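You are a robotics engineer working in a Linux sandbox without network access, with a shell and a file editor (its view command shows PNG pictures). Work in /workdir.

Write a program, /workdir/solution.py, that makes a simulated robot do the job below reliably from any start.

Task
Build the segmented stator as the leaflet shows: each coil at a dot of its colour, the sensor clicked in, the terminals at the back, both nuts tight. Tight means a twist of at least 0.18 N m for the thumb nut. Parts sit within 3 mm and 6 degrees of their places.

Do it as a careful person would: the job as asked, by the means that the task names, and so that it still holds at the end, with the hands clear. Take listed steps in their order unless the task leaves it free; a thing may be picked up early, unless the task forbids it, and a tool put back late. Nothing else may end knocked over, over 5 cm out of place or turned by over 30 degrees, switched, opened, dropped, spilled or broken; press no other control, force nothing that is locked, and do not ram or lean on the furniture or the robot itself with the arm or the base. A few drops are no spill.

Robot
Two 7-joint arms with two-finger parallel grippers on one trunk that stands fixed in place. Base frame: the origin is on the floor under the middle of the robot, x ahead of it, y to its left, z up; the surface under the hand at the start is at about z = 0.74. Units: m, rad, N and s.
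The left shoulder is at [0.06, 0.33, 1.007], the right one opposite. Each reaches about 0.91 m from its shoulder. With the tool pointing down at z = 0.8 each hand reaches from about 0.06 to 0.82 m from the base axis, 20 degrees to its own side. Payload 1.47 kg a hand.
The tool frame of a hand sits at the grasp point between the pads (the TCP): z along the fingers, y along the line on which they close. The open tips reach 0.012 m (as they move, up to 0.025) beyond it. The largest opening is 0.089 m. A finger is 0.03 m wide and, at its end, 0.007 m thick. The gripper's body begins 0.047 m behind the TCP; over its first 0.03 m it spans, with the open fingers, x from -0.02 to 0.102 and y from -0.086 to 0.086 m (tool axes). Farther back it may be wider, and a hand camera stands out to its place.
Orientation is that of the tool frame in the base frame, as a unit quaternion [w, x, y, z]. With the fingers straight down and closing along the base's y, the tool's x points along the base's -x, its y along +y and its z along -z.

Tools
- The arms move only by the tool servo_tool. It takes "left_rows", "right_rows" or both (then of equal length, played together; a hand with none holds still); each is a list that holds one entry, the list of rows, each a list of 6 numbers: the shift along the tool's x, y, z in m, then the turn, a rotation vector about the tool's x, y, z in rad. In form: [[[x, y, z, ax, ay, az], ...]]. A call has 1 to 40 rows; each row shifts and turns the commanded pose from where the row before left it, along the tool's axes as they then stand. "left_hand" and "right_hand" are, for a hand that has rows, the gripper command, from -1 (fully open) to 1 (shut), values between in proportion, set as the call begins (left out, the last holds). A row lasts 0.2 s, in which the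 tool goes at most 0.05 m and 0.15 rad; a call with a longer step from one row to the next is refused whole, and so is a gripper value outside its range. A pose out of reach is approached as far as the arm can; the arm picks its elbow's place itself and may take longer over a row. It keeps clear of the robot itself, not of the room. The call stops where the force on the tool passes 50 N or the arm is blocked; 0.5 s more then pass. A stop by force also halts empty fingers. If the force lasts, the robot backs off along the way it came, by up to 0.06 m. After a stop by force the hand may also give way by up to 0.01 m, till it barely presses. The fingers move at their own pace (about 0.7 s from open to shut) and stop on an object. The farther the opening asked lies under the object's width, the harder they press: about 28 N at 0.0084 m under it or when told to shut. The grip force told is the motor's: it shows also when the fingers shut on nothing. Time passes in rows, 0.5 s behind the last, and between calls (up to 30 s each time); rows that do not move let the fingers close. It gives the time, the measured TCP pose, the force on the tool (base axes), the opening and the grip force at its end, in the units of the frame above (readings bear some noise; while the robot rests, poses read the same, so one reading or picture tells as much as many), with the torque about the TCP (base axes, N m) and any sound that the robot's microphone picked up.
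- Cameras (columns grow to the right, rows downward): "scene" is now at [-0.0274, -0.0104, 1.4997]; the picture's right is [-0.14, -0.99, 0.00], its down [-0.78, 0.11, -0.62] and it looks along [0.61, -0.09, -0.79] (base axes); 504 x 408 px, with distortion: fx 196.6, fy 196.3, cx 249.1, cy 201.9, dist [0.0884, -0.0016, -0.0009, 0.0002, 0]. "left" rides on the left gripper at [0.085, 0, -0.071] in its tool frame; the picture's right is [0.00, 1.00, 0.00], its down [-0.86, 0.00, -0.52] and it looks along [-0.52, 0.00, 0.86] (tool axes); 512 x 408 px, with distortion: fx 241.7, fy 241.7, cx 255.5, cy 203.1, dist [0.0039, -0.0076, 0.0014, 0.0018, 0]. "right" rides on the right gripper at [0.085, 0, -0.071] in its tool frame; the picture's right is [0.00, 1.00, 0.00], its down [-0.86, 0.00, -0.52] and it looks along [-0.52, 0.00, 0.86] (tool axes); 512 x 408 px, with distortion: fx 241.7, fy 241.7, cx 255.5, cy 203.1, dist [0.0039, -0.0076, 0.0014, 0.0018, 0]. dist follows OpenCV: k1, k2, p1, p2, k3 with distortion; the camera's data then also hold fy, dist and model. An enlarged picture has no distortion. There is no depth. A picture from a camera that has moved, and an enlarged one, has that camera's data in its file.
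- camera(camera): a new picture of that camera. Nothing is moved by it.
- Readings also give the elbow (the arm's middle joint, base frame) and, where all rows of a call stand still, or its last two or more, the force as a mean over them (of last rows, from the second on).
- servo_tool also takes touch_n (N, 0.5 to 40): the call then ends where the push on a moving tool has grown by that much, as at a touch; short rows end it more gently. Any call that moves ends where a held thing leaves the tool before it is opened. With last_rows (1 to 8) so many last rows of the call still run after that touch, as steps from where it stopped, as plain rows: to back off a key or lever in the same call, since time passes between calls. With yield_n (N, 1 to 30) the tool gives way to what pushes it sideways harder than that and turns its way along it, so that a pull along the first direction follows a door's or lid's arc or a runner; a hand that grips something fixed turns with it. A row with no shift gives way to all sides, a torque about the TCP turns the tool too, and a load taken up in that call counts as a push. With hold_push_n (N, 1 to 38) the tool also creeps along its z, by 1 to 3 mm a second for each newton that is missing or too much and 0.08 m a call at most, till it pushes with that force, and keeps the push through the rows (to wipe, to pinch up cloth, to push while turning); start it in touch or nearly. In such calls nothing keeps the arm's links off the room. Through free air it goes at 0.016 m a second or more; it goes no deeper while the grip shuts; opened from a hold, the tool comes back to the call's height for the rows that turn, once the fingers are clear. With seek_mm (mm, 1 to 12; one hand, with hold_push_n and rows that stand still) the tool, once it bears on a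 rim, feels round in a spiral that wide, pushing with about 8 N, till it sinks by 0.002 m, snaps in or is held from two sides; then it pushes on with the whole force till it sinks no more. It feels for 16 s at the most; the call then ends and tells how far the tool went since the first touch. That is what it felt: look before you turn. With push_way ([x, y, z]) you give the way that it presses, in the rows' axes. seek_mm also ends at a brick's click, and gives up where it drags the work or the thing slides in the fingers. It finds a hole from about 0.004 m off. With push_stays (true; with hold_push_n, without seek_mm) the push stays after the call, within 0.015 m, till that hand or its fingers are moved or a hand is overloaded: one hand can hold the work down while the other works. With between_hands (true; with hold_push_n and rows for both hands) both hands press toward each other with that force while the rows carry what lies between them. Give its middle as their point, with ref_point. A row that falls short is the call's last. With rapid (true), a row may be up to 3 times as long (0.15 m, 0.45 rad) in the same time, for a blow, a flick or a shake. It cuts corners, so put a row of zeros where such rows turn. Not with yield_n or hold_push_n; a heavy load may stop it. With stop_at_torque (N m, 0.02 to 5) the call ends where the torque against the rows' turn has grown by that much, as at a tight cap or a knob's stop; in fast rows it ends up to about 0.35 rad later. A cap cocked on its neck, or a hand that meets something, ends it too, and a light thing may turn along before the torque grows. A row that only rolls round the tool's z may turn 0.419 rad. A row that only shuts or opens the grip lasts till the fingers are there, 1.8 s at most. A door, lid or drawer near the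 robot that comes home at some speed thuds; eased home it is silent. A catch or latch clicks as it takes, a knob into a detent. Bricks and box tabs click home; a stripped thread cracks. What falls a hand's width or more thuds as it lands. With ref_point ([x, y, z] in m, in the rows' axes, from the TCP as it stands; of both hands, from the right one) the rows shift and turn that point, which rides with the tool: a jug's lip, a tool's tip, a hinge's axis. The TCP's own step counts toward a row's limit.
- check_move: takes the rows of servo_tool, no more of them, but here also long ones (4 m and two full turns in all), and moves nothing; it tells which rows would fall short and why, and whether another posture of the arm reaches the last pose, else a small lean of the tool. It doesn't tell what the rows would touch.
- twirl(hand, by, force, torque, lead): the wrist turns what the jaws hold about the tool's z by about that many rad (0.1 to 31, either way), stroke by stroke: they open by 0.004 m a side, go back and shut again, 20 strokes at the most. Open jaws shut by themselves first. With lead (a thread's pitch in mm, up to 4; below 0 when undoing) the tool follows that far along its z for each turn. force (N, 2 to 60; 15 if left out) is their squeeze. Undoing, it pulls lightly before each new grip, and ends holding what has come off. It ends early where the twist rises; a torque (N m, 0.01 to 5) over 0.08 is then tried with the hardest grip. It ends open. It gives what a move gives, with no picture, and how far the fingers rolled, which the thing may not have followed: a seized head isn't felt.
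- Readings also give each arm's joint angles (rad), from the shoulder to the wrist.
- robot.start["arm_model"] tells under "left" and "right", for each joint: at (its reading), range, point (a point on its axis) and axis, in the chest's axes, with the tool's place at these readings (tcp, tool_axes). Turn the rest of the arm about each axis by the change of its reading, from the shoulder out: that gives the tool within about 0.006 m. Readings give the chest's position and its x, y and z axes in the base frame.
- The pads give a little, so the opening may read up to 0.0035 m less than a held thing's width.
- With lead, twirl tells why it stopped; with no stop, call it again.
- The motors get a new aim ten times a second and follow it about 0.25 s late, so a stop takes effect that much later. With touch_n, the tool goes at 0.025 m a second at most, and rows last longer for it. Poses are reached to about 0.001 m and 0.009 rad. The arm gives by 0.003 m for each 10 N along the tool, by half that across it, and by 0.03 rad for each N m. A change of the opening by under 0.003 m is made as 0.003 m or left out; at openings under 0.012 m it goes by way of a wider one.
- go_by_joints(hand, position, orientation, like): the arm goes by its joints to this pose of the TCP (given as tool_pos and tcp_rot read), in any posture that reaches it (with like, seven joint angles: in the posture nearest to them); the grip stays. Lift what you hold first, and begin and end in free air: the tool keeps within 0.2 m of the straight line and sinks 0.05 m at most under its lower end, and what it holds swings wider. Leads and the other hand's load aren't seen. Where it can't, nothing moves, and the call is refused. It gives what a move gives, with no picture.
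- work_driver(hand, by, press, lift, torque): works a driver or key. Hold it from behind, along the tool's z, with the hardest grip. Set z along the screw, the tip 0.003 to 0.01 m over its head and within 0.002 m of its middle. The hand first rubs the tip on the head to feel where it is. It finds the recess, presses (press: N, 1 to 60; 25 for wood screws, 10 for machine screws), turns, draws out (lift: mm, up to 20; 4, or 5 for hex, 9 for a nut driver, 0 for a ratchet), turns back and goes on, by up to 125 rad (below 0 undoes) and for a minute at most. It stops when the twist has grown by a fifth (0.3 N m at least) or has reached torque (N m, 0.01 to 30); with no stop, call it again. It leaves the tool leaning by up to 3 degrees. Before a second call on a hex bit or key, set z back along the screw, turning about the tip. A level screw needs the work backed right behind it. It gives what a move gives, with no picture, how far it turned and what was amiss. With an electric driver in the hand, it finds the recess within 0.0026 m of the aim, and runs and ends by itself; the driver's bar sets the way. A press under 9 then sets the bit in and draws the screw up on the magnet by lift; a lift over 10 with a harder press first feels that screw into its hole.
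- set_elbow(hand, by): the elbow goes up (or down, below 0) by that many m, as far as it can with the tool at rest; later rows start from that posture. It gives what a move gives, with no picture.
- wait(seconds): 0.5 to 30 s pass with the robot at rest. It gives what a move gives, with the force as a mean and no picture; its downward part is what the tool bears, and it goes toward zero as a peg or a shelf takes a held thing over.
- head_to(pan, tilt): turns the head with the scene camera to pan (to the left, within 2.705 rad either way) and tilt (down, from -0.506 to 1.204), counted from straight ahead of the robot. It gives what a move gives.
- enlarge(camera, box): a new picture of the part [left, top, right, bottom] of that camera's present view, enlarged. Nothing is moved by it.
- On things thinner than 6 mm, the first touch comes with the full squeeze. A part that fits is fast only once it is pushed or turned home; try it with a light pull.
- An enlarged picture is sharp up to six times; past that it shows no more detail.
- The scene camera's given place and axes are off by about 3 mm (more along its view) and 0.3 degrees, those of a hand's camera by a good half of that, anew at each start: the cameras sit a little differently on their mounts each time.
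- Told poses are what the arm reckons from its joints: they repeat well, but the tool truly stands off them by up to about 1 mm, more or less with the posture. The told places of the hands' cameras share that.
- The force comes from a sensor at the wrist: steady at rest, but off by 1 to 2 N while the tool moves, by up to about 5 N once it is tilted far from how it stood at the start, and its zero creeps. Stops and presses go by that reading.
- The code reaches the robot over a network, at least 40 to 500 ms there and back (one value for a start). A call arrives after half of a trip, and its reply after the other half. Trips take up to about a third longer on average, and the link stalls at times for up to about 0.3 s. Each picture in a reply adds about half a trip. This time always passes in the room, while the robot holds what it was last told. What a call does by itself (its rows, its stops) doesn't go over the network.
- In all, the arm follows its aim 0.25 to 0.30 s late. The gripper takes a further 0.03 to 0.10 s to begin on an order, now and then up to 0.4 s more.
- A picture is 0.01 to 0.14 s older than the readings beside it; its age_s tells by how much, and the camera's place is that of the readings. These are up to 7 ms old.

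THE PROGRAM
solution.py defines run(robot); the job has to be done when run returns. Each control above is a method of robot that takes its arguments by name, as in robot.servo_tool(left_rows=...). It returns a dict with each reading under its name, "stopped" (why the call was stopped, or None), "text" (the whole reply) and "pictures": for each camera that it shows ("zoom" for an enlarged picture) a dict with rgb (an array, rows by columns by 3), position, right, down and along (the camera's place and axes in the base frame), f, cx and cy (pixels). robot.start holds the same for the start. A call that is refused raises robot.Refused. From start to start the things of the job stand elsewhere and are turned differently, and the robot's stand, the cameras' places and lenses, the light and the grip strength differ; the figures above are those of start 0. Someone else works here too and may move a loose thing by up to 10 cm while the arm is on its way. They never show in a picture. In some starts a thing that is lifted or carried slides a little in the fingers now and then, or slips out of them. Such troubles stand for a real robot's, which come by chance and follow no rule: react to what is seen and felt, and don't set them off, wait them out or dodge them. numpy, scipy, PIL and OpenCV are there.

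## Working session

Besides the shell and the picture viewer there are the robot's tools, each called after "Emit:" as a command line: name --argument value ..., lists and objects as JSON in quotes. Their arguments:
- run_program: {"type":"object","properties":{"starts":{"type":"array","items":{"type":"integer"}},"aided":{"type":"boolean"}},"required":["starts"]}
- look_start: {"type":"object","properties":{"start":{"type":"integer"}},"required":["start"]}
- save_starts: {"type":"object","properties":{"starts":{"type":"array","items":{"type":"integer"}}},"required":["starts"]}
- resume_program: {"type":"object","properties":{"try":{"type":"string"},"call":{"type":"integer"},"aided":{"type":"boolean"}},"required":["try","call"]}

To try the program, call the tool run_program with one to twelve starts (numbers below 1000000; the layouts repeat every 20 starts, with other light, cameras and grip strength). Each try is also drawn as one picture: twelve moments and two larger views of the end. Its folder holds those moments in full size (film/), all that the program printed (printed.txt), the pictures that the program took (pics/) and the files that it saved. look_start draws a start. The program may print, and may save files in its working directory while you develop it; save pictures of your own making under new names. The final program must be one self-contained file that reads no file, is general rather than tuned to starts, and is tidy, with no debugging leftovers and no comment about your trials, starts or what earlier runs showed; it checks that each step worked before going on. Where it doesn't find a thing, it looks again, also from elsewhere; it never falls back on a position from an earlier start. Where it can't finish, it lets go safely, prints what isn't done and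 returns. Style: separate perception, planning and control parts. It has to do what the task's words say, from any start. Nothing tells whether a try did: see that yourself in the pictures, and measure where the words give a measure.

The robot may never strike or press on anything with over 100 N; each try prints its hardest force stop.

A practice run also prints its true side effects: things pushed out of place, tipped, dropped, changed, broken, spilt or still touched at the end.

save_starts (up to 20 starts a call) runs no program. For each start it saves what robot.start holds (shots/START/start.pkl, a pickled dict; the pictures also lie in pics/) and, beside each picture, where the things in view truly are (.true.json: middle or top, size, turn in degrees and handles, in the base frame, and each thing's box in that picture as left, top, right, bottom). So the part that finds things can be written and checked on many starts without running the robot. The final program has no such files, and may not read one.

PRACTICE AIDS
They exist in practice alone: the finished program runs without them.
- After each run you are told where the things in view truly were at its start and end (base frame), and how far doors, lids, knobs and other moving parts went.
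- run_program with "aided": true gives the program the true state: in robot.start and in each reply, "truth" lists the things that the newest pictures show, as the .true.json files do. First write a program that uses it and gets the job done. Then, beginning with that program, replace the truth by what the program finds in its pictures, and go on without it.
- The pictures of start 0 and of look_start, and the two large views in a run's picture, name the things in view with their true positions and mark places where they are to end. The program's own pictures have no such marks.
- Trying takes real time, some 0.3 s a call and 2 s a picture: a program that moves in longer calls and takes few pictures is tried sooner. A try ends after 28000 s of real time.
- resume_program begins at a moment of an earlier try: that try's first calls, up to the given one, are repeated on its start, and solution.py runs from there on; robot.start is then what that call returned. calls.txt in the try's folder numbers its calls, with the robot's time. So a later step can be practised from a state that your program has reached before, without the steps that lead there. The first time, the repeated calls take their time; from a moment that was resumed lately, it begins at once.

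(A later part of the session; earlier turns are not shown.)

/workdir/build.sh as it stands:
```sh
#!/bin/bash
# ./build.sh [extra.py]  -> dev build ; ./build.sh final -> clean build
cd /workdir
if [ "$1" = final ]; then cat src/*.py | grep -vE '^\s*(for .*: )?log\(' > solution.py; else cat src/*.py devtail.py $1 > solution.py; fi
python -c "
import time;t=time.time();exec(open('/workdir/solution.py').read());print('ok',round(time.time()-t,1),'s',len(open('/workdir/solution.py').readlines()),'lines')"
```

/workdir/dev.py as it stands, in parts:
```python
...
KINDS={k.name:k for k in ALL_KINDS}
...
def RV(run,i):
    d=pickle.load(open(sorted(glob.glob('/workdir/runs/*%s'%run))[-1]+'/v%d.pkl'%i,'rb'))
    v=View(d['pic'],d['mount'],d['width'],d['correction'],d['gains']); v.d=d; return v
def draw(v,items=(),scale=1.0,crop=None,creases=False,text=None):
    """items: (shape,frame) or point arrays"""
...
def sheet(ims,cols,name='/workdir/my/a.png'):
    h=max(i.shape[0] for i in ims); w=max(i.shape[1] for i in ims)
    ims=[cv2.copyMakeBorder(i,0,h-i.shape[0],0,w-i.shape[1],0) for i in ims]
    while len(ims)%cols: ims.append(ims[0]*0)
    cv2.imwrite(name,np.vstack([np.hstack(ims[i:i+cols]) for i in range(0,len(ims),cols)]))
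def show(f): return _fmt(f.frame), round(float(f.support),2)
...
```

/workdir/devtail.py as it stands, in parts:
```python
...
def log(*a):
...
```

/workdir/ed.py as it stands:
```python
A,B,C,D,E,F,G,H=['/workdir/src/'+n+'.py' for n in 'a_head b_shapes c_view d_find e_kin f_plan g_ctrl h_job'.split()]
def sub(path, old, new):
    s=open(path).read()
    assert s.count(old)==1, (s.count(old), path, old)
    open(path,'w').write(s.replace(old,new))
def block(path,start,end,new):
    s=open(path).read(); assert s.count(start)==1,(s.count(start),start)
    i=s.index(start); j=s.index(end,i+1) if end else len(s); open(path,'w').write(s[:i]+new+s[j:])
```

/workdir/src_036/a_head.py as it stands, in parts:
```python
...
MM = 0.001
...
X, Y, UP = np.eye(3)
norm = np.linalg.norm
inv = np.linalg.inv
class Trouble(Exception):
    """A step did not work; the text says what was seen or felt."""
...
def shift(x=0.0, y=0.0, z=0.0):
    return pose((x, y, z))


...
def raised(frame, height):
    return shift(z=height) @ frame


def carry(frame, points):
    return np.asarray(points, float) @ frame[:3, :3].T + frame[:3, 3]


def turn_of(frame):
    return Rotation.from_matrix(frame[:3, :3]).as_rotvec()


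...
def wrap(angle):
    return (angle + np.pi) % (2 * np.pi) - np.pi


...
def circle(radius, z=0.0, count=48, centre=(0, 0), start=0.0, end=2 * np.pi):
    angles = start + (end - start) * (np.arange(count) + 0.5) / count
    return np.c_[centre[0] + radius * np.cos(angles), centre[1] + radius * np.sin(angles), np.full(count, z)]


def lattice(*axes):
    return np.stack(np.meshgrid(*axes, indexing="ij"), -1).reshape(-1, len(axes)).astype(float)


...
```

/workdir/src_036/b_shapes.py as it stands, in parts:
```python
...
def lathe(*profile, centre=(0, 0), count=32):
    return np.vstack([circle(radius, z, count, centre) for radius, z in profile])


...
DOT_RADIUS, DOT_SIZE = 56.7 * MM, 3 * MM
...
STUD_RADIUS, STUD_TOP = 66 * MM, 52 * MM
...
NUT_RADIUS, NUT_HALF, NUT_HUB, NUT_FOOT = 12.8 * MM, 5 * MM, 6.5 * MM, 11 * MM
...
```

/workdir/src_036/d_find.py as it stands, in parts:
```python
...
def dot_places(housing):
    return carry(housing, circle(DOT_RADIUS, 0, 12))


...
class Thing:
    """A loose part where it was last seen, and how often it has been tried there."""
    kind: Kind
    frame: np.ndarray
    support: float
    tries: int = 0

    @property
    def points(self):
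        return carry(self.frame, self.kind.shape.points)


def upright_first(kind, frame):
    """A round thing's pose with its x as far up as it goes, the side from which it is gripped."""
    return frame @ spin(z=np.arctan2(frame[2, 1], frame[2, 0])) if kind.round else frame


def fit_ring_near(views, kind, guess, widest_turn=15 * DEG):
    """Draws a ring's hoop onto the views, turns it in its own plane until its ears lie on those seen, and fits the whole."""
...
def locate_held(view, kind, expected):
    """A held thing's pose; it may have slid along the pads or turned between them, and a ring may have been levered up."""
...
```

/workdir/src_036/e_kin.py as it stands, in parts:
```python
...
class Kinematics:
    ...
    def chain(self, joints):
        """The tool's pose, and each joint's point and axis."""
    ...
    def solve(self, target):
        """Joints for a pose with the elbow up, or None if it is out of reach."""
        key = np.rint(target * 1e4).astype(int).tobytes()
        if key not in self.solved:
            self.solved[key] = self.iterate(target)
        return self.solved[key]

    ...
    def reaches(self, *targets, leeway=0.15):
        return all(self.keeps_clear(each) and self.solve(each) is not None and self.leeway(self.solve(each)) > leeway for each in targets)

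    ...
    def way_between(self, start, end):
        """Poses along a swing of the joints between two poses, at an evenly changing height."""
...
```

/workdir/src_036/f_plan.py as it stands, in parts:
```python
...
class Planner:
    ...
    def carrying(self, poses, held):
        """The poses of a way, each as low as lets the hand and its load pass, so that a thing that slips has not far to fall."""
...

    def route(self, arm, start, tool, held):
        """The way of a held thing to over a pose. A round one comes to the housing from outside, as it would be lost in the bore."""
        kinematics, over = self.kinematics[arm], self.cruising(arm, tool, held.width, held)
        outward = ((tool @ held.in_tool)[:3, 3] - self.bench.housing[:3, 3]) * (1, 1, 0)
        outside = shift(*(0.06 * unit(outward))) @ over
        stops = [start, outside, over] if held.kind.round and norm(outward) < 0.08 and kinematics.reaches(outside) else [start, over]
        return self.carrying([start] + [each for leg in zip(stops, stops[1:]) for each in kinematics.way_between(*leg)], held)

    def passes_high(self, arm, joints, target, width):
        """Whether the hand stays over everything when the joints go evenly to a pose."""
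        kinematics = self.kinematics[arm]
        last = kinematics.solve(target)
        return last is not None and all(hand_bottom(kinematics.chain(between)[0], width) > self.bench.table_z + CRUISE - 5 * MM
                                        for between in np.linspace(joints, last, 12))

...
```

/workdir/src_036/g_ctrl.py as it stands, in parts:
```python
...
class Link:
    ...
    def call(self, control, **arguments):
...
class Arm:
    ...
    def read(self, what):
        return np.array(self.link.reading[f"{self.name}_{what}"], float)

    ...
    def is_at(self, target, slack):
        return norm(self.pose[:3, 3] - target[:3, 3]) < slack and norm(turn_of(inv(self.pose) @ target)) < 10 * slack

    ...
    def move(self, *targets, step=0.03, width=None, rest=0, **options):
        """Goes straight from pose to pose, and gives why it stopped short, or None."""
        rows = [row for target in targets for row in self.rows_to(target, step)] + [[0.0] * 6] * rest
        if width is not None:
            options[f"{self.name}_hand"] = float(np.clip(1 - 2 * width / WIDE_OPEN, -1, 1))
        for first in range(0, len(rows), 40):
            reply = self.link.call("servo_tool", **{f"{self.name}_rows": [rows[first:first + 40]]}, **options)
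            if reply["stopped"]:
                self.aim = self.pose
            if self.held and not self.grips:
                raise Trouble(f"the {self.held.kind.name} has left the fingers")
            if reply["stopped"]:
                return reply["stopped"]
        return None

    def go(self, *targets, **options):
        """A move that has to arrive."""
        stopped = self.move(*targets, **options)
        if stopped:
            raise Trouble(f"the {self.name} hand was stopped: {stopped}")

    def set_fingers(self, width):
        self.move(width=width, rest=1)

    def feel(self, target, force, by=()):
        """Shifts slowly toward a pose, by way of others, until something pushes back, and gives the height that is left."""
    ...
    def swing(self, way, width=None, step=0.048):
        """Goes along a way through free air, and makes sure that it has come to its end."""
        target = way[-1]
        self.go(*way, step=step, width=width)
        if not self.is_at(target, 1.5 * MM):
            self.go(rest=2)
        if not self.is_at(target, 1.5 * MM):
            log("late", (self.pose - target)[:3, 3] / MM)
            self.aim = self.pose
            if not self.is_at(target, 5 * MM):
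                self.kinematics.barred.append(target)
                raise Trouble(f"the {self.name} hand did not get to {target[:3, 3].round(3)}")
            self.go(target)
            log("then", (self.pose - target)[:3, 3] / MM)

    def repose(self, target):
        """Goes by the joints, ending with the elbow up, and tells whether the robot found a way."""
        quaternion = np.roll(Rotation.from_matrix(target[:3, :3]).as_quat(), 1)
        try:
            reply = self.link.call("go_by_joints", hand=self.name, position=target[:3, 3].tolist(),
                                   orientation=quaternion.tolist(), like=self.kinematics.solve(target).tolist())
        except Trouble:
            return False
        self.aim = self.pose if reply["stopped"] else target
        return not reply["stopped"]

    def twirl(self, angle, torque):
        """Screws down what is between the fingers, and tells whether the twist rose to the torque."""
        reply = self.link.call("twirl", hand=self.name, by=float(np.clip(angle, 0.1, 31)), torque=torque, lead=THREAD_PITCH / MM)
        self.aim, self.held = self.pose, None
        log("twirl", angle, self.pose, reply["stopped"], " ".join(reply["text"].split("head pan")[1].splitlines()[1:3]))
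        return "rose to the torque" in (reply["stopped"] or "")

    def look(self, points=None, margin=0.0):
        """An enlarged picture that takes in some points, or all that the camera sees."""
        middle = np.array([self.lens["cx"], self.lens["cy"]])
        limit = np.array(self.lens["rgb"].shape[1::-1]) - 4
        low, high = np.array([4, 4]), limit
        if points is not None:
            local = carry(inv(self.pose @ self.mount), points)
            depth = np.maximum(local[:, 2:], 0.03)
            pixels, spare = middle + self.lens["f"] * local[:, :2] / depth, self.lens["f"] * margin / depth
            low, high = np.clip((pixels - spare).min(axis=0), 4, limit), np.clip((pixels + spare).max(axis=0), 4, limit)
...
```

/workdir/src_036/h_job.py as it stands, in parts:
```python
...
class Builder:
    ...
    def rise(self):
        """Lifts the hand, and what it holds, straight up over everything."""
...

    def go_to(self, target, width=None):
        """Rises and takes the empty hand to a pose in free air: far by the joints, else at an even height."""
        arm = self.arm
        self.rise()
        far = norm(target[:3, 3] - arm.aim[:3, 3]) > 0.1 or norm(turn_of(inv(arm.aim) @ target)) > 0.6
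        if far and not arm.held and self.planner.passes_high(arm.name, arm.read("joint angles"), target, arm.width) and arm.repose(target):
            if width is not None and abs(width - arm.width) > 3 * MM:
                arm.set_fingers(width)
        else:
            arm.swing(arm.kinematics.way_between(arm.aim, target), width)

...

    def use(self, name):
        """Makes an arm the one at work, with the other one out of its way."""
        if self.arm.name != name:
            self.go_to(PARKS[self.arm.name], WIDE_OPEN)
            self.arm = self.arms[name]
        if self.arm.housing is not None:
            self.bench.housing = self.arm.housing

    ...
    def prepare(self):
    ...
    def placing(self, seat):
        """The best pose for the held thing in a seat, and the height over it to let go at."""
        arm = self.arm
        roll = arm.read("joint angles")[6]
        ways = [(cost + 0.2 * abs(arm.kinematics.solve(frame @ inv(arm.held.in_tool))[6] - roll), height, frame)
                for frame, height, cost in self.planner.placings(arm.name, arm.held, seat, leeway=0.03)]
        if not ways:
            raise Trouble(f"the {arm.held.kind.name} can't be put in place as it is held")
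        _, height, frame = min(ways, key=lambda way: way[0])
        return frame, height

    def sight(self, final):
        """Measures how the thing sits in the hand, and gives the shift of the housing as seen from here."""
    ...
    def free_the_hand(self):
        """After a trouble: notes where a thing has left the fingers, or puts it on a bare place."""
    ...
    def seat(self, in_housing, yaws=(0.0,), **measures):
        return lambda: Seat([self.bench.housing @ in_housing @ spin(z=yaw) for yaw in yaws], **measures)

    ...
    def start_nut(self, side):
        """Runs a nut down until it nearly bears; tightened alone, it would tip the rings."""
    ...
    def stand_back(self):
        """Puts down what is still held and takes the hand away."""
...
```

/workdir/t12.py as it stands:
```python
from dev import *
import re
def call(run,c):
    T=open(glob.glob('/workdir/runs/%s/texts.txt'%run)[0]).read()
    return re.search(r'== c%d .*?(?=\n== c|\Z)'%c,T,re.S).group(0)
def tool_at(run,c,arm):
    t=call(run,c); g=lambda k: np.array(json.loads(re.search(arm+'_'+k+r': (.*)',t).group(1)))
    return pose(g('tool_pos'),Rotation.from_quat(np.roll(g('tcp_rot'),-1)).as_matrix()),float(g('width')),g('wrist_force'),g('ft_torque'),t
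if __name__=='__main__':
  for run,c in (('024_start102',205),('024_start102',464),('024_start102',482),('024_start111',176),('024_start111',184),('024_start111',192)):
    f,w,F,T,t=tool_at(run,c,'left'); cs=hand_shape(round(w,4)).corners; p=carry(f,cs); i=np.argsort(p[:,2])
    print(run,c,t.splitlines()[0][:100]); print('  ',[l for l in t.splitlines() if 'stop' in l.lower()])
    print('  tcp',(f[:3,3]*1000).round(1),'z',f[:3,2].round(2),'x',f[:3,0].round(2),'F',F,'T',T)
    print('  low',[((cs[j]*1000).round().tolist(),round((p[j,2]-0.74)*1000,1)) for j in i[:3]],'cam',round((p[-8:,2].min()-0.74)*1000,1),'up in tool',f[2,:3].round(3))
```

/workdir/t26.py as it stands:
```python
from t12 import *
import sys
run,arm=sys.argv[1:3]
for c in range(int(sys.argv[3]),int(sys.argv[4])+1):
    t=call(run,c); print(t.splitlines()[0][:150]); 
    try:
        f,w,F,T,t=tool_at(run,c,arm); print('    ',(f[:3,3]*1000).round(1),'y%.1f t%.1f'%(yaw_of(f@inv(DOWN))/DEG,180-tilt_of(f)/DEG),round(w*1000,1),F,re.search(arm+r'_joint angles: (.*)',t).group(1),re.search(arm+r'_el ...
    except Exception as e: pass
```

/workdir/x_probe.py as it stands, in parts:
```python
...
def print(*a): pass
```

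```bash
cd /workdir && cat dev.py off.py vv.py; cat x_probe.py
```

```text
import glob,pickle,time,json,sys
exec(''.join(open(f).read() for f in sorted(glob.glob('/workdir/src/*.py'))+['/workdir/devtail.py']))
np.set_printoptions(precision=4, suppress=True, linewidth=170)
_s=pickle.load(open('/workdir/shots/0/start.pkl','rb'))
MOUNT0=inv(pose(_s['right_tool_pos'],DOWN[:3,:3]))@camera_pose(_s['pictures']['right'])
eR=np.load('/workdir/my/eR.npy'); eL=np.load('/workdir/my/eL.npy')
CR=pose(eR[5:8],eR[8:11]); CL=pose(eL[5:8],eL[8:11]); H0=level(eR[:3],eR[3])
KINDS={k.name:k for k in ALL_KINDS}
def V(p,c=np.eye(4),w=0.0888,g=1.0):
    if isinstance(p,str): p=pickle.load(open('/workdir/runs/'+p+'.pkl','rb'))
    return View(p,MOUNT0,w,c,g)
def RV(run,i):
    d=pickle.load(open(sorted(glob.glob('/workdir/runs/*%s'%run))[-1]+'/v%d.pkl'%i,'rb'))
    v=View(d['pic'],d['mount'],d['width'],d['correction'],d['gains']); v.d=d; return v
def draw(v,items=(),scale=1.0,crop=None,creases=False,text=None):
    """items: (shape,frame) or point arrays"""
    im=cv2.resize(np.clip(v.rgb[...,::-1],0,255).astype(np.uint8),None,fx=scale,fy=scale,interpolation=cv2.INTER_CUBIC)
    allp=[]
    for it in items:
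        px=outline(v,it[0],it[1],creases)[1] if isinstance(it,tuple) else v.project(np.atleast_2d(it))
        for u in px: cv2.circle(im,tuple(np.round(((u+0.5)*scale-0.5)*16).astype(int).tolist()),8,(0,255,0),-1,cv2.LINE_AA,4)
        allp.append(px)
    if crop:
        c=((np.vstack(allp).min(0)+np.vstack(allp).max(0))/2+0.5)*scale if len(allp) and len(np.vstack(allp)) else np.array(im.shape[1::-1])/2
        im=cv2.getRectSubPix(im,(crop,crop),tuple(np.round(c).tolist()))
    if text is not None: cv2.putText(im,str(text),(4,16),0,0.55,(255,0,255),2)
    return im
def sheet(ims,cols,name='/workdir/my/a.png'):
    h=max(i.shape[0] for i in ims); w=max(i.shape[1] for i in ims)
    ims=[cv2.copyMakeBorder(i,0,h-i.shape[0],0,w-i.shape[1],0) for i in ims]
    while len(ims)%cols: ims.append(ims[0]*0)
    cv2.imwrite(name,np.vstack([np.hstack(ims[i:i+cols]) for i in range(0,len(ims),cols)]))
def show(f): return _fmt(f.frame), round(float(f.support),2)
fmt=_fmt
from dev import *
class FakeRobot:
    start=pickle.load(open('/workdir/shots/0/start.pkl','rb'))
    class Refused(Exception): pass
def ST(run,name):
    return load_state(FakeRobot,sorted(glob.glob('/workdir/runs/*%s'%run))[-1]+'/state_%s.pkl'%name)
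from dev import *
run=sys.argv[1]; cols=int(sys.argv[2]); sc=float(sys.argv[3])
sheet([draw(RV(run,int(i)),(),sc,text=i) for i in sys.argv[4:]],cols)
class Enough(Exception): pass
_put=Builder.put
def _probe(self,seat):
    arm=self.arm; held=arm.held
    if not seat.final: return _put(self,seat)
    frame,height=self.placing(seat)
    prior=held.in_tool.copy()
    self.carry_over(frame@inv(held.in_tool))
    arm.go(raised(frame@inv(held.in_tool),seat.entry+8*MM+held.sag))
    offset=self.sight(True); fitted=held.in_tool; held.in_tool=prior
    base=frame@inv(prior)
    log('PROBE config','a' if prior[:3,2]@unit(arm.mount[:3,3])>0.7 else 'b','tool z',base[:3,2],'fit tip',(carry(base@fitted,-SENSOR_TIP*UP)-carry(frame,-SENSOR_TIP*UP))/MM,'offset',(offset@frame-frame)[:3,3]/MM,'truth',[t for t in self.link.reading.get('truth',[]) if 'sensor' in str(t)],'at',frame[:3,3]*1000)
    def probe(dx,dy):
        tool=shift(dx*MM,dy*MM)@base
        arm.go(raised(tool,seat.entry+3*MM),rest=1)
        p0=arm.pose
        arm.move(raised(tool,seat.entry-5*MM),step=MM,touch_n=3+LEAN_ERROR*(1-tool[2,2]**2))
        depth=seat.entry-(arm.pose[2,3]-tool[2,3]); d=(arm.pose-base)[:2,3]/MM; d0=(p0-base)[:2,3]/MM
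        log('P',dx,dy,'from',d0,'to',d,'depth',depth/MM,arm.read('wrist_force'))
        arm.go(raised(tool,seat.entry+3*MM))
        return depth>3*MM
    pts=sorted(lattice(np.arange(-2,3),np.arange(-2,3)).tolist(),key=lambda p:norm(p))
    for dx,dy in pts: probe(dx,dy)
    arm.go(raised(base,seat.entry+8*MM+held.sag)); self.sight(True); held.in_tool=prior
    for dx,dy in ((2.5,0),(0,-2.5),(-2.5,1)):
        tool=shift(dx*MM,dy*MM)@base
        arm.go(raised(tool,seat.entry+2*MM))
        r=self.link.call('servo_tool',**{arm.name+'_rows':[[[0.0]*6]*2]},hold_push_n=8,seek_mm=4,push_way=(-tool[2,:3]).tolist())
        arm.aim=arm.pose
        log('SEEK',dx,dy,'to',(arm.pose-base)[:3,3]/MM,arm.width/MM,arm.read('wrist_force'),r['stopped'],'|',' '.join(r['text'].split('head pan')[1].splitlines()[1:])[:400])
        arm.go(raised(arm.aim,seat.entry+8*MM+held.sag-(arm.pose-base)[2,3]),step=0.01)
        arm.go(raised(base,seat.entry+8*MM+held.sag)); self.sight(True); held.in_tool=prior
    raise Enough()
Builder.put=_probe
ALLG=list(SENSOR.grasps)
def run(robot):
    b=Builder(robot); b.prepare()
    for n in range(3):
        log('STEP','sensor%d'%n,b)
        SENSOR.grasps=[g for g in ALLG if not g.fitting or (inv(g.tool)[:3,2]@unit(b.arm.mount[:3,3])>0.7)==(n%2==0)]
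        try: b.fit_sensor()
        except Enough: pass
        except Trouble as t: log('FAILED',t)
        try: b.free_the_hand()
        except Trouble as t: log('FAILED aside',t)
    b.stand_back()
_print=print
def print(*a): pass
```

```bash
cd /workdir && cat > t27.py <<'E'
from dev import *
import re
def held_frames(run,i):
    v=RV(run,i); name,in_tool,w=v.d['held']; K=KINDS[name]
    exp=v.tool@in_tool; fit=locate_held(v,K,exp); return v,K,exp,fit
if __name__=='__main__':
  ims=[]
  for run,i in [a.split(':') for a in sys.argv[1:]]:
    v,K,exp,fit=held_frames(run,int(i)); H=v.d['housing']
    studs=[carry(H,circle(3*MM,STUD_TOP,24,(0,s*STUD_RADIUS))) for s in (1,-1)]
    print(run,i,v.rgb.shape,K.name,show(fit))
    ims.append(draw(v,[(K.shape,fit.frame),*studs,carry(H,lathe((DOT_SIZE,0),count=12))[:0+1],*[p+circle(DOT_SIZE,0,10) for p in dot_places(H)]],1.5,text=i))
  sheet(ims,2)
E
python t27.py 036_start563:87 036_start563:93 036_start563:72 036_start545:98
```

```text
036_start563 87 (410, 512, 3) thumb nut ('<[546.3, 8.6, 863.5] y120.0 t0.6>', 0.75)
036_start563 93 (410, 512, 3) thumb nut ('<[546.3, 7.5, 863.5] y0.1 t0.4>', 0.87)
036_start563 72 (410, 512, 3) yellow ring ('<[546.1, -59.9, 865.9] y-1.1 t0.1>', 0.93)
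036_start545 98 (410, 512, 3) thumb nut ('<[545.9, 6.6, 863.1] y-150.0 t0.5>', 0.94)
```

View /workdir/my/a.png

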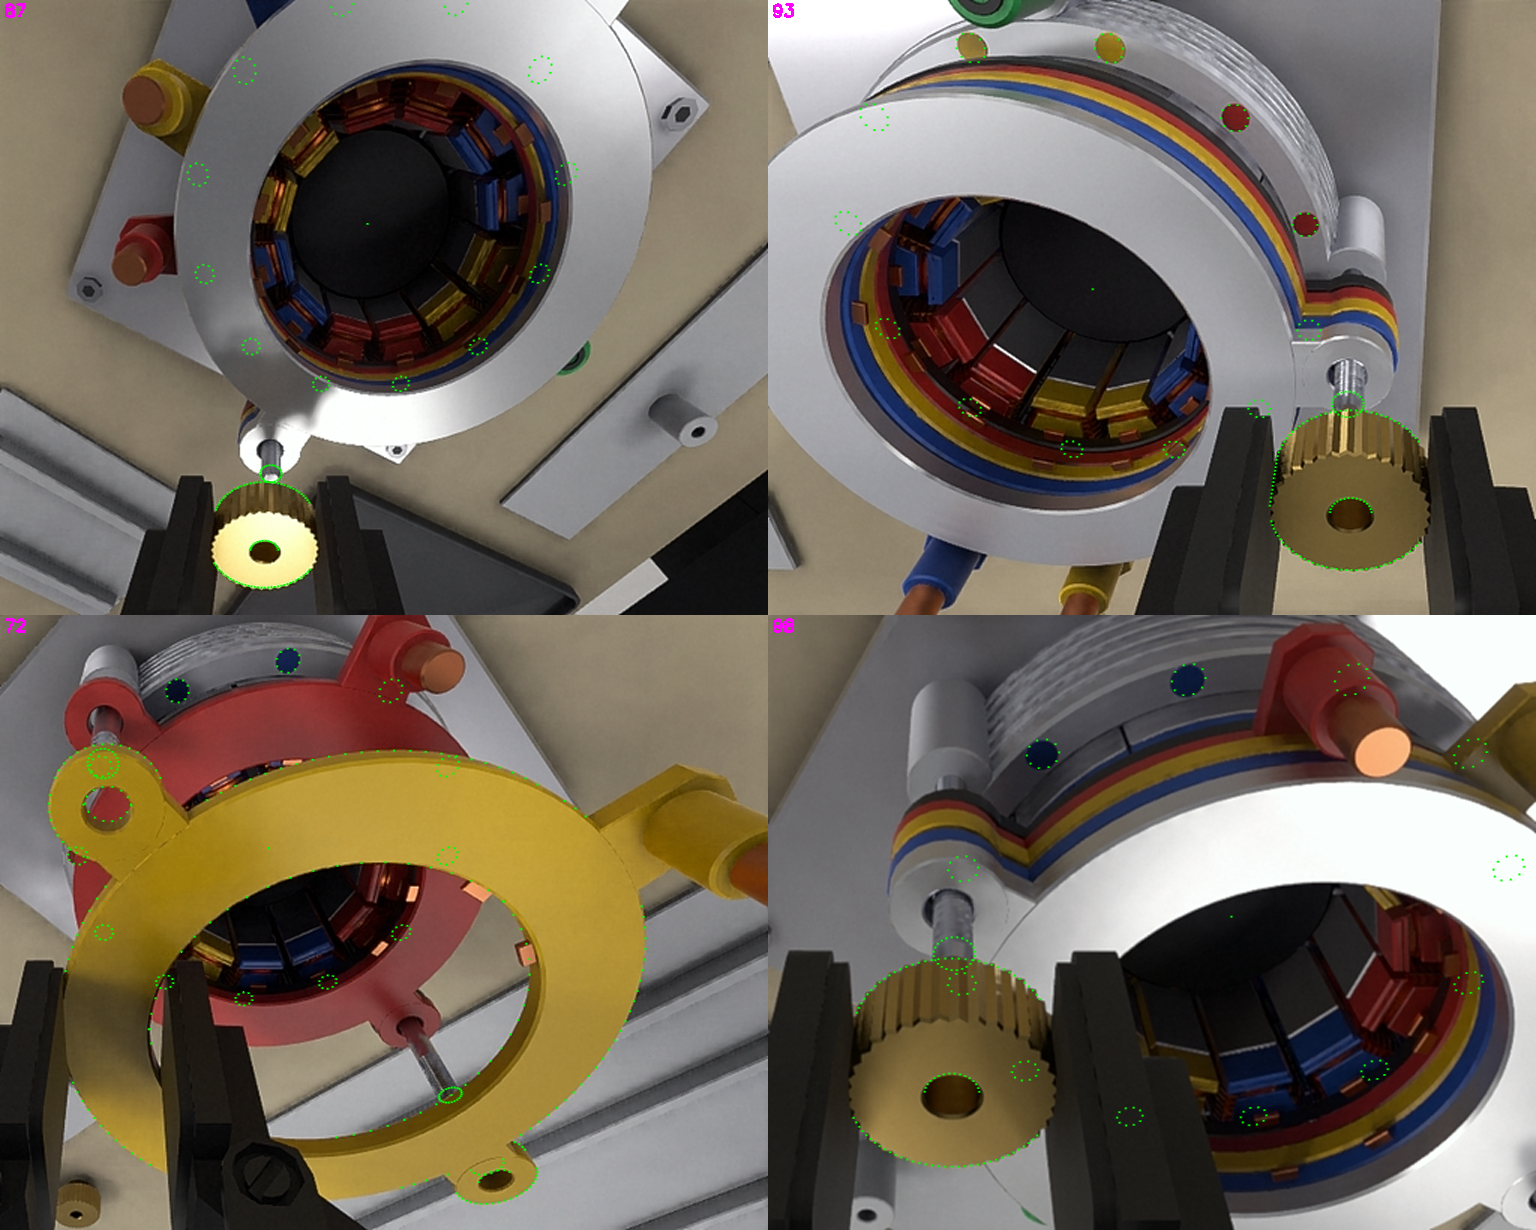

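```bash
cd /workdir && grep -A12 "STATE right_thumb" runs/036_start500/log.txt | cut -c1-200; python t26.py 036_start500 right 499 505 | cut -c1-330; grep -n "way_between\|\.repose(\|passes_high" src/*.py x_*.py t8.py | cut -c1-170
```

```text
[1040 c484 v95] STATE right_thumb_nut
[1053 c492 v97] seen thumb nut <[457.8, -73.4, 753.1] y-69.4 t3.4> 1.00 [-1.09, -1.89, 0.11]
[1053 c492 v97] post None
[1064 c496 v97] grip thumb nut right 0.00 0.00 left -0.65 width 25.20 [-0.5, -0.4, 0.2] [0.55, 0.36, 0.01, 2.18, 0.06, 0.64, 2.24]
[1071 c500 v98] held 0.8140 [-2.23, -0.32, -1.7] [-0.6, -0.9, -0.0] 25.20 [0.44, 0.65, -0.04, 1.37, 0.02, 1.13, 1.97]
[1071 c500 v98] dots 4 [0.07, -0.53, -0.04] 0.08 0.07
[1075 c502 v98] put [0.0, 0.0] height 0.00 left 2.33 [-0.3, 1.2, -0.5] [0.01, 1.28]
[1093 c503 v98] twirl 20 <[643.7, -76.1, 864.9] y7.6 t178.3> the grip shut on nothing fingers rolled: 0.873 strokes: 1
[1093 c504 v99] nut 63.21 0.33
[1093 c504 v99] TROUBLE the thumb nut is not seen on its stud
[1095 c505 v99] TROUBLE the right hand was stopped: stopped in row 3 (right hand): the held thing left the tool; the commanded pose is now the measured one
[1123 c522 v107] found thumb nut <[565.1, -135.0, 751.3] y-3.2 t0.5> 0.99 [0.567, -0.128, 0.7461]
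[1136 c527 v109] seen thumb nut <[565.2, -135.7, 750.6] y-6.1 t0.3> 0.96 [0.11, -0.72, -0.67]
== c499 servo_tool {'right_rows': 1}
     [644.5 -76.5 883. ] y89.7 t0.4 25.2 [-0.5 -0.7  0. ] [0.442, 0.651, -0.044, 1.368, 0.021, 1.126, 1.974] [0.2591, -0.2379, 1.2081] []
== c500 enlarge {'camera': 'right', 'box': [184, 188, 327, 303]}
== c501 servo_tool {'right_rows': 1}
     [644.2 -79.4 873.8] y90.0 t1.4 25.2 [-0.5 -0.5 -0.1] [0.45, 0.651, -0.051, 1.396, 0.007, 1.093, 1.977] [0.2589, -0.237, 1.208] []
== c502 servo_tool {'right_rows': 9, 'touch_n': np.float64(5.002751558078422)}
     [644.6 -77.8 866.4] y90.0 t1.3 25.2 [-0.3  1.2 -0.5] [0.45, 0.658, -0.049, 1.407, 0.01, 1.072, 1.976] [0.26, -0.2362, 1.2071] ["stopped in row 9 (right hand): the force on the tool changed by as much as was asked; the commanded pose now lies on the row's line, as far along as the tool got"]
== c503 twirl {'hand': 'right', 'by': 20.0, 'torque': 0.26, 'lead': 1.0}
     [643.7 -76.1 864.9] y-140.1 t1.7 4.4 [-0.5  0.2  0.4] [0.188, 0.689, 0.323, 1.393, -0.26, 1.101, -0.134] [0.2779, -0.2721, 1.2009] ['stopped: the grip shut on nothing']
== c504 enlarge {'camera': 'right', 'box': [161, 177, 353, 331]}
== c505 servo_tool {'right_rows': 3}
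     [644.4 -75.9 887.3] y-140.2 t1.6 0.0 [-0.5 -0.6  0.4] [0.188, 0.668, 0.326, 1.363, -0.251, 1.148, -0.141] [0.2731, -0.2722, 1.2061] ['stopped in row 3 (right hand): the held thing left the tool; the commanded pose is now the measured one']
src/e_kin.py:85:    def way_between(self, start, end):
src/f_plan.py:150:        return self.carrying([start] + [each for leg in zip(stops, stops[1:]) for each in kinematics.way_between(*leg)], held)
src/f_plan.py:152:    def passes_high(self, arm, joints, target, width):
src/h_job.py:49:        if far and not arm.held and self.planner.passes_high(arm.name, arm.read("joint angles"), target, arm.width) and arm.repose(target):
src/h_job.py:53:            arm.swing(arm.kinematics.way_between(arm.aim, target), width)
src/h_job.py:156:            if not self.arms[name].repose(tool):
src/h_job.py:157:                self.arms[name].swing(self.arms[name].kinematics.way_between(self.arms[name].aim, tool))
x_drop.py:10:            poses=arm.kinematics.way_between(arm.aim,self.cruising(frame@inv(held.in_tool),held.width))
```

```bash
cd /workdir && grep -h SEEK runs/035_start417/log.txt | cut -c1-420 | head -4; cat > e1.py <<'E'
from ed import *
block(E,'    def way_between(self',None,'''    def way_between(self, start, end, roll=0.0):
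        """Poses along a swing of the joints between two poses, at an evenly changing height; the wrist starts near a roll."""
        first, last = self.solve(start), self.solve(end)
        if first is None or last is None:
            return [end]
        first = np.r_[first[:6], roll + wrap(first[6] - roll)]
        length = max(norm(end[:3, 3] - start[:3, 3]) / 0.032, np.abs(last - first)[[0, 4, 5, 6]].max() / 0.12)
        count = int(length) + 2
        steps = np.minimum(1, np.minimum(np.arange(1, count + 1), np.arange(count, 0, -1)) / 2)
        poses = []
        for share in (np.cumsum(steps) / steps.sum())[:-1]:
            frame = self.chain(first + share * (last - first))[0]
            frame[2, 3] = start[2, 3] + share * (end[2, 3] - start[2, 3])
            poses.append(frame)
        return poses + [end]
''')
sub(F,'''    def route(self, arm, start, tool, held):''','''    def route(self, arm, start, roll, tool, held):''')
sub(F,'''        stops = [start, outside, over] if held.kind.round and norm(outward) < 0.08 and kinematics.reaches(outside) else [start, over]
        return self.carrying([start] + [each for leg in zip(stops, stops[1:]) for each in kinematics.way_between(*leg)], held)
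''','''        if held.kind.round and norm(outward) < 0.08 and kinematics.reaches(outside):
            way = kinematics.way_between(start, outside, roll) + kinematics.way_between(outside, over)
        else:
            way = kinematics.way_between(start, over, roll)
        return self.carrying([start] + way, held)
''')
sub(G,'''    @property
    def width(self):''','''    @property
    def joints(self):
        return self.read("joint angles")

    @property
    def awry(self):
        """Whether the elbow has swung aside from the posture that moves are planned in."""
        return abs(self.joints[2]) > 0.4

    @property
    def width(self):''')
sub(G,'''            if reply["stopped"]:
                self.aim = self.pose
            if self.held and not self.grips:
                raise Trouble(f"the {self.held.kind.name} has left the fingers")
            if reply["stopped"]:
                return reply["stopped"]
        return None
''','''            stopped = reply["stopped"] or ("out of reach" if "hand out of reach" in reply["text"] else None)
            if stopped:
                self.aim = self.pose
            if self.held and not self.grips:
                raise Trouble(f"the {self.held.kind.name} has left the fingers")
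            if stopped:
                return stopped
        return None
''')
sub(G,'''        self.go(*way, step=step, width=width)
        if not self.is_at(target, 1.5 * MM):
            self.go(rest=2)
''','''        if not self.move(*way, step=step, width=width) and not self.is_at(target, 1.5 * MM):
            self.go(rest=2)
''')
sub(G,'''    def repose(self, target):''','''    def swing_to(self, target, width=None):
        self.swing(self.kinematics.way_between(self.aim, target, self.joints[6]), width)

    def repose(self, target):''')
block(H,'    def go_to(self','    def use(self','''    def repose(self, target):
        """Takes the empty hand to a pose by the joints if that way is clear; an arm that is awry goes higher to clear it."""
        arm = self.arm
        for lift in (0, 0.05, 0.1) if arm.awry else (0,):
            if lift:
                arm.move(raised(arm.aim, 0.05))
            if self.planner.passes_high(arm.name, arm.joints, raised(target, lift), arm.width) and arm.repose(raised(target, lift)):
                return not lift
        return False

    def go_to(self, target, width=None):
        """Rises and takes the empty hand to a pose in free air: far by the joints, else at an even height."""
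        arm = self.arm
        self.rise()
        far = norm(target[:3, 3] - arm.aim[:3, 3]) > 0.1 or norm(turn_of(inv(arm.aim) @ target)) > 0.6
        if arm.held or not (far or arm.awry) or not self.repose(target):
            arm.swing_to(target, width)
        elif width is not None and abs(width - arm.width) > 3 * MM:
            arm.set_fingers(width)

    def carry_over(self, tool):
        """Carries the held thing, low but over everything, until the hand is over a pose; gently if it could roll."""
        arm = self.arm
        self.rise()
        arm.swing(self.planner.route(arm.name, arm.aim, arm.joints[6], tool, arm.held), step=0.02 if arm.held.kind.round else 0.048)

''')
sub(H,'''                self.arms[name].swing(self.arms[name].kinematics.way_between(self.arms[name].aim, tool))''','''                self.arms[name].swing_to(tool)''')
sub(H,'''        roll = arm.read("joint angles")[6]
        ways = [(cost + 0.2 * abs(arm.kinematics.solve(frame @ inv(arm.held.in_tool))[6] - roll), height, frame)''','''        ways = [(cost + 0.2 * abs(arm.kinematics.solve(frame @ inv(arm.held.in_tool))[6] - arm.joints[6]), height, frame)''')
E
python e1.py && ./build.sh
```

```text
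[304 c149 v26] SEEK 2.50 0 to [2.08, 1.37, 0.52] 14.10 [-6.3, -2.6, 9.9] None | 
[323 c154 v27] SEEK 0 -2.50 to [7.48, -0.53, 8.82] 14.10 [1.0, -0.3, 1.4] stopped in row 2 (left hand): it sank and bears again, or is held from two sides; the commanded pose is now the measured one | stopped in row 2 (left hand): it sank and bears again, or is held from two sides; the commanded pose is now the measured one
[342 c159 v28] SEEK -2.50 1 to [-13.92, 8.77, -34.78] 13.70 [0.4, -0.1, 1.3] stopped in row 2 (left hand): it sank and bears again, or is held from two sides; the commanded pose is now the measured one | stopped in row 2 (left hand): it sank and bears again, or is held from two sides; the commanded pose is now the measured one
[543 c263 v34] SEEK 2.50 0 to [1.94, 0.4, 1.04] 13.70 [-0.3, 0.0, 9.5] None | 
ok 0.9 s 2431 lines
```

```bash
cd /workdir && cat > e1.py <<'E'
from ed import *
sub(G,'''        """A move that has to arrive."""
        stopped = self.move(*targets, **options)
        if stopped:
''','''        """A move that has to arrive, or nearly so where the arm's reach ends."""
        stopped = self.move(*targets, **options)
        if stopped and not (stopped == "out of reach" and targets and self.is_at(targets[-1], 5 * MM)):
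''')
E
python e1.py; cat > x_nut.py <<'E'
class Enough(Exception): pass
_put=Builder.put
def _probe(self,seat):
    arm=self.arm; held=arm.held
    if not seat.final: return _put(self,seat)
    frame,height=self.placing(seat)
    prior=held.in_tool.copy()
    self.carry_over(frame@inv(held.in_tool))
    base=frame@inv(prior)
    def look():
        held.in_tool=prior
        arm.go(raised(base,seat.entry+8*MM+held.sag)); offset=self.sight(True); fitted=held.in_tool; held.in_tool=prior
        log('PROBE',arm.name,'tool x',base[:2,0],'fit',(carry(base@fitted,-NUT_FOOT*UP)-carry(frame,-NUT_FOOT*UP))/MM,'offset',(offset@frame-frame)[:3,3]/MM,'at',frame[:3,3]*1000)
    look()
    def probe(dx,dy):
        tool=shift(dx*MM,dy*MM)@base
        arm.go(raised(tool,9*MM))
        arm.feel(raised(tool,0.5*MM),3,[raised(tool,h*MM) for h in range(8,1,-1)])
        st=self.link.reading['stopped']
        log('P',dx,dy,'to',(arm.pose-base)[:3,3]/MM,arm.read('wrist_force'),st and st.split()[3])
        arm.go(raised(tool,9*MM))
    pts=sorted(lattice(np.arange(-2,3),np.arange(-2,3)).tolist(),key=lambda p:norm(p))[:21]
    for dx,dy in pts: probe(dx,dy)
    look()
    for dx,dy in ((0,0),(2.5,0),(0,-2.5),(-2.5,1.5)):
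        tool=shift(dx*MM,dy*MM)@base
        arm.go(raised(tool,8*MM))
        r=self.link.call('servo_tool',**{arm.name+'_rows':[[[0.0]*6]*2]},hold_push_n=6,seek_mm=4)
        arm.aim=arm.pose
        log('SEEK',dx,dy,'to',(arm.pose-base)[:3,3]/MM,arm.width/MM,arm.read('wrist_force'),'|',' '.join(l for l in r['text'].splitlines() if not any(l.startswith(k) for k in ('left_','right_','chest','head','clock','left joints','right joints','truth')))[:400])
        arm.go(raised(arm.aim,14*MM-(arm.pose-base)[2,3]),step=0.01)
        look()
    raise Enough()
Builder.put=_probe
def run(robot):
    b=Builder(robot); b.prepare()
    for n in range(3):
        log('STEP','nut%d'%n,b)
        try: b.start_nut(1 if n%2==0 else -1)
        except Enough: pass
        except Trouble as t: log('FAILED',t)
        try: b.free_the_hand()
        except Trouble as t: log('FAILED aside',t)
    b.stand_back()
_print=print
def print(*a): pass
E
./build.sh x_nut.py
```

```text
(no output)
```

Emit:
run_program --starts '[545,563,500,417]' --aided true

```text
start 545: the program ran to its end; ended at 625 s after 373 calls; force stops 0; side effects: none; picture: runs/037_start545/film.png
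truly, at the start (base frame, m): red coil segment middle [0.337, 0.303, 0.77], turned 6.0 degrees; red coil segment middle [0.343, 0.246, 0.77], turned 9.0 degrees; yellow coil segment middle [0.392, 0.309, 0.77], turned 3.0 degrees; yellow coil segment middle [0.399, 0.252, 0.77], turned 6.0 degrees; blue coil segment middle [0.448, 0.316, 0.77], turned 0.0 degrees; blue coil segment middle [0.454, 0.258, 0.77], turned 3.0 degrees; red coil segment middle [0.349, 0.188, 0.77], turned 12.0 degrees; red coil segment middle [0.356, 0.13, 0.77], turned 15.0 degrees; yellow coil segment middle [0.405, 0.194, 0.77], turned 9.0 degrees; yellow coil segment middle [0.411, 0.136, 0.77], turned 12.0 degrees; blue coil segment middle [0.461, 0.2, 0.77], turned 6.0 degrees; blue coil segment middle [0.467, 0.143, 0.77], turned 9.0 degrees; black bus ring middle [0.424, -0.315, 0.756], turned -86.0 degrees; red bus ring middle [0.47, -0.553, 0.764], turned 1.0 degrees; yellow bus ring middle [0.62, -0.264, 0.765], turned 99.0 degrees; blue bus ring middle [0.678, -0.546, 0.763], turned 22.0 degrees
truly, at the end (base frame, m): red coil segment middle [0.337, 0.303, 0.77], turned 6.0 degrees; red coil segment middle [0.343, 0.246, 0.77], turned 9.0 degrees; yellow coil segment middle [0.392, 0.309, 0.77], turned 3.0 degrees; yellow coil segment middle [0.399, 0.252, 0.77], turned 6.0 degrees; blue coil segment middle [0.448, 0.316, 0.77], turned 0.0 degrees; blue coil segment middle [0.454, 0.258, 0.77], turned 3.0 degrees; red coil segment middle [0.349, 0.188, 0.77], turned 12.0 degrees; red coil segment middle [0.356, 0.13, 0.77], turned 15.0 degrees; yellow coil segment middle [0.405, 0.194, 0.77], turned 9.0 degrees; yellow coil segment middle [0.411, 0.136, 0.77], turned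 12.0 degrees; blue coil segment middle [0.461, 0.2, 0.77], turned 6.0 degrees; blue coil segment middle [0.467, 0.143, 0.77], turned 9.0 degrees; black bus ring middle [0.424, -0.315, 0.756], turned -86.0 degrees; red bus ring middle [0.47, -0.553, 0.764], turned 1.0 degrees; yellow bus ring middle [0.62, -0.264, 0.765], turned 99.0 degrees; blue bus ring middle [0.678, -0.546, 0.763], turned 22.0 degrees

start 563: the program crashed; ended at 658 s after 265 calls; force stops 0; side effects: none; picture: runs/037_start563/film.png
truly, at the start (base frame, m): red coil segment middle [0.333, 0.261, 0.77], turned 1.0 degrees; red coil segment middle [0.334, 0.203, 0.77], turned 4.0 degrees; yellow coil segment middle [0.389, 0.262, 0.77], turned -2.0 degrees; yellow coil segment middle [0.39, 0.204, 0.77], turned 1.0 degrees; blue coil segment middle [0.445, 0.263, 0.77], turned -5.0 degrees; blue coil segment middle [0.446, 0.205, 0.77], turned -2.0 degrees; red coil segment middle [0.334, 0.145, 0.77], turned 7.0 degrees; red coil segment middle [0.335, 0.087, 0.77], turned 10.0 degrees; yellow coil segment middle [0.39, 0.146, 0.77], turned 4.0 degrees; yellow coil segment middle [0.391, 0.088, 0.77], turned 7.0 degrees; blue coil segment middle [0.446, 0.147, 0.77], turned 1.0 degrees; blue coil segment middle [0.447, 0.089, 0.77], turned 4.0 degrees; black bus ring middle [0.463, -0.286, 0.756], turned -93.0 degrees; red bus ring middle [0.448, -0.493, 0.768], turned -45.0 degrees; yellow bus ring middle [0.613, -0.168, 0.764], turned -14.0 degrees; blue bus ring middle [0.685, -0.469, 0.766], turned 164.0 degrees
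truly, at the end (base frame, m): red coil segment middle [0.333, 0.261, 0.77], turned 1.0 degrees; red coil segment middle [0.334, 0.203, 0.77], turned 4.0 degrees; yellow coil segment middle [0.389, 0.262, 0.77], turned -2.0 degrees; yellow coil segment middle [0.39, 0.204, 0.77], turned 1.0 degrees; blue coil segment middle [0.445, 0.263, 0.77], turned -5.0 degrees; blue coil segment middle [0.446, 0.205, 0.77], turned -2.0 degrees; red coil segment middle [0.334, 0.145, 0.77], turned 7.0 degrees; red coil segment middle [0.335, 0.087, 0.77], turned 10.0 degrees; yellow coil segment middle [0.39, 0.146, 0.77], turned 4.0 degrees; yellow coil segment middle [0.391, 0.088, 0.77], turned 7.0 degrees; blue coil segment middle [0.446, 0.147, 0.77], turned 1.0 degrees; blue coil segment middle [0.447, 0.089, 0.77], turned 4.0 degrees; black bus ring middle [0.463, -0.286, 0.756], turned -93.0 degrees; red bus ring middle [0.448, -0.493, 0.768], turned -45.0 degrees; yellow bus ring middle [0.613, -0.168, 0.764], turned -14.0 degrees; blue bus ring middle [0.685, -0.469, 0.766], turned 164.0 degrees
Traceback (most recent call last):
  File "solution.py", line 2470, in run
    try: b.start_nut(1 if n%2==0 else -1)
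         ~~~~~~~~~~~^^^^^^^^^^^^^^^^^^^^^
  File "solution.py", line 2331, in start_nut
    self.install(NUT, self.seat(shift(0, side * STUD_RADIUS, THREAD_START), all_round(30 * DEG), entry=5 * MM, drop=0), finish)
    ~~~~~~~~~~~~^^^^^^^^^^^^^^^^^^^^^^^^^^^^^^^^^^^^^^^^^^^^^^^^^^^^^^^^^^^^^^^^^^^^^^^^^^^^^^^^^^^^^^^^^^^^^^^^^^^^^^^^^^^^^^^
  File "solution.py", line 2200, in install
    frame = self.bring(kind, seat)
  File "solution.py", line 2186, in bring
    target = self.pick(kind, seat)
  File "solution.py", line 2093, in pick
    thing, plan = self.choose(kind, seat())
                  ~~~~~~~~~~~^^^^^^^^^^^^^^
  File "solution.py", line 2030, in choose
    others = sorted((thing for thing in bench.things if thing is not things[0] and apart(thing.frame, things[0].frame) < 0.1),
  File "solution.py", line 2030, in <genexpr>
    others = sorted((thing for thing in bench.things if thing is not things[0] and apart(thing.frame, things[0].frame) < 0.1),
                                                                     ~~~~~~^^^
IndexError: list index out of range

start 500: the program ran to its end; ended at 649 s after 378 calls; force stops 0; side effects: none; picture: runs/037_start500/film.png
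truly, at the start (base frame, m): red coil segment middle [0.438, 0.334, 0.77], turned 0.0 degrees; red coil segment middle [0.437, 0.276, 0.77], turned 3.0 degrees; yellow coil segment middle [0.494, 0.333, 0.77], turned -3.0 degrees; yellow coil segment middle [0.493, 0.275, 0.77], turned 0.0 degrees; blue coil segment middle [0.55, 0.333, 0.77], turned -6.0 degrees; blue coil segment middle [0.549, 0.275, 0.77], turned -3.0 degrees; red coil segment middle [0.437, 0.218, 0.77], turned 6.0 degrees; red coil segment middle [0.437, 0.16, 0.77], turned 9.0 degrees; yellow coil segment middle [0.493, 0.217, 0.77], turned 3.0 degrees; yellow coil segment middle [0.493, 0.159, 0.77], turned 6.0 degrees; blue coil segment middle [0.549, 0.217, 0.77], turned 0.0 degrees; blue coil segment middle [0.549, 0.159, 0.77], turned 3.0 degrees; black bus ring middle [0.514, -0.223, 0.756], turned -85.0 degrees; red bus ring middle [0.494, -0.413, 0.768], turned -129.0 degrees; yellow bus ring middle [0.682, -0.207, 0.768], turned -85.0 degrees; blue bus ring middle [0.726, -0.485, 0.762], turned 95.0 degrees
truly, at the end (base frame, m): red coil segment middle [0.438, 0.334, 0.77], turned 0.0 degrees; red coil segment middle [0.437, 0.276, 0.77], turned 3.0 degrees; yellow coil segment middle [0.494, 0.333, 0.77], turned -3.0 degrees; yellow coil segment middle [0.493, 0.275, 0.77], turned 0.0 degrees; blue coil segment middle [0.55, 0.333, 0.77], turned -6.0 degrees; blue coil segment middle [0.549, 0.275, 0.77], turned -3.0 degrees; red coil segment middle [0.437, 0.218, 0.77], turned 6.0 degrees; red coil segment middle [0.437, 0.16, 0.77], turned 9.0 degrees; yellow coil segment middle [0.493, 0.217, 0.77], turned 3.0 degrees; yellow coil segment middle [0.493, 0.159, 0.77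], turned 6.0 degrees; blue coil segment middle [0.549, 0.217, 0.77], turned 0.0 degrees; blue coil segment middle [0.549, 0.159, 0.77], turned 3.0 degrees; black bus ring middle [0.514, -0.223, 0.756], turned -85.0 degrees; red bus ring middle [0.494, -0.413, 0.768], turned -129.0 degrees; yellow bus ring middle [0.682, -0.207, 0.768], turned -85.0 degrees; blue bus ring middle [0.726, -0.485, 0.762], turned 95.0 degrees

start 417: the program ran to its end; ended at 732 s after 373 calls; force stops 0; side effects: none; picture: runs/037_start417/film.png
truly, at the start (base frame, m): red coil segment middle [0.421, 0.313, 0.77], turned -5.0 degrees; red coil segment middle [0.417, 0.255, 0.77], turned -2.0 degrees; yellow coil segment middle [0.477, 0.309, 0.77], turned -8.0 degrees; yellow coil segment middle [0.472, 0.251, 0.77], turned -5.0 degrees; blue coil segment middle [0.533, 0.304, 0.77], turned -11.0 degrees; blue coil segment middle [0.528, 0.246, 0.77], turned -8.0 degrees; red coil segment middle [0.412, 0.198, 0.77], turned 1.0 degrees; red coil segment middle [0.407, 0.14, 0.77], turned 4.0 degrees; yellow coil segment middle [0.468, 0.193, 0.77], turned -2.0 degrees; yellow coil segment middle [0.463, 0.135, 0.77], turned 1.0 degrees; blue coil segment middle [0.524, 0.189, 0.77], turned -5.0 degrees; blue coil segment middle [0.519, 0.131, 0.77], turned -2.0 degrees; black bus ring middle [0.435, -0.302, 0.756], turned -88.0 degrees; red bus ring middle [0.423, -0.506, 0.768], turned -164.0 degrees; yellow bus ring middle [0.624, -0.246, 0.766], turned -16.0 degrees; blue bus ring middle [0.673, -0.547, 0.763], turned 29.0 degrees
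truly, at the end (base frame, m): red coil segment middle [0.421, 0.313, 0.77], turned -5.0 degrees; red coil segment middle [0.417, 0.255, 0.77], turned -2.0 degrees; yellow coil segment middle [0.477, 0.309, 0.77], turned -8.0 degrees; yellow coil segment middle [0.472, 0.251, 0.77], turned -5.0 degrees; blue coil segment middle [0.533, 0.304, 0.77], turned -11.0 degrees; blue coil segment middle [0.528, 0.246, 0.77], turned -8.0 degrees; red coil segment middle [0.412, 0.198, 0.77], turned 1.0 degrees; red coil segment middle [0.407, 0.14, 0.77], turned 4.0 degrees; yellow coil segment middle [0.468, 0.193, 0.77], turned -2.0 degrees; yellow coil segment middle [0.463, 0.135, 0.77], turned 1.0 degrees; blue coil segment middle [0.524, 0.189, 0.77], turned -5.0 degrees; blue coil segment middle [0.519, 0.131, 0.77], turned -2.0 degrees; black bus ring middle [0.435, -0.302, 0.756], turned -88.0 degrees; red bus ring middle [0.423, -0.506, 0.768], turned -164.0 degrees; yellow bus ring middle [0.624, -0.246, 0.766], turned -16.0 degrees; blue bus ring middle [0.673, -0.547, 0.763], turned 29.0 degrees
```

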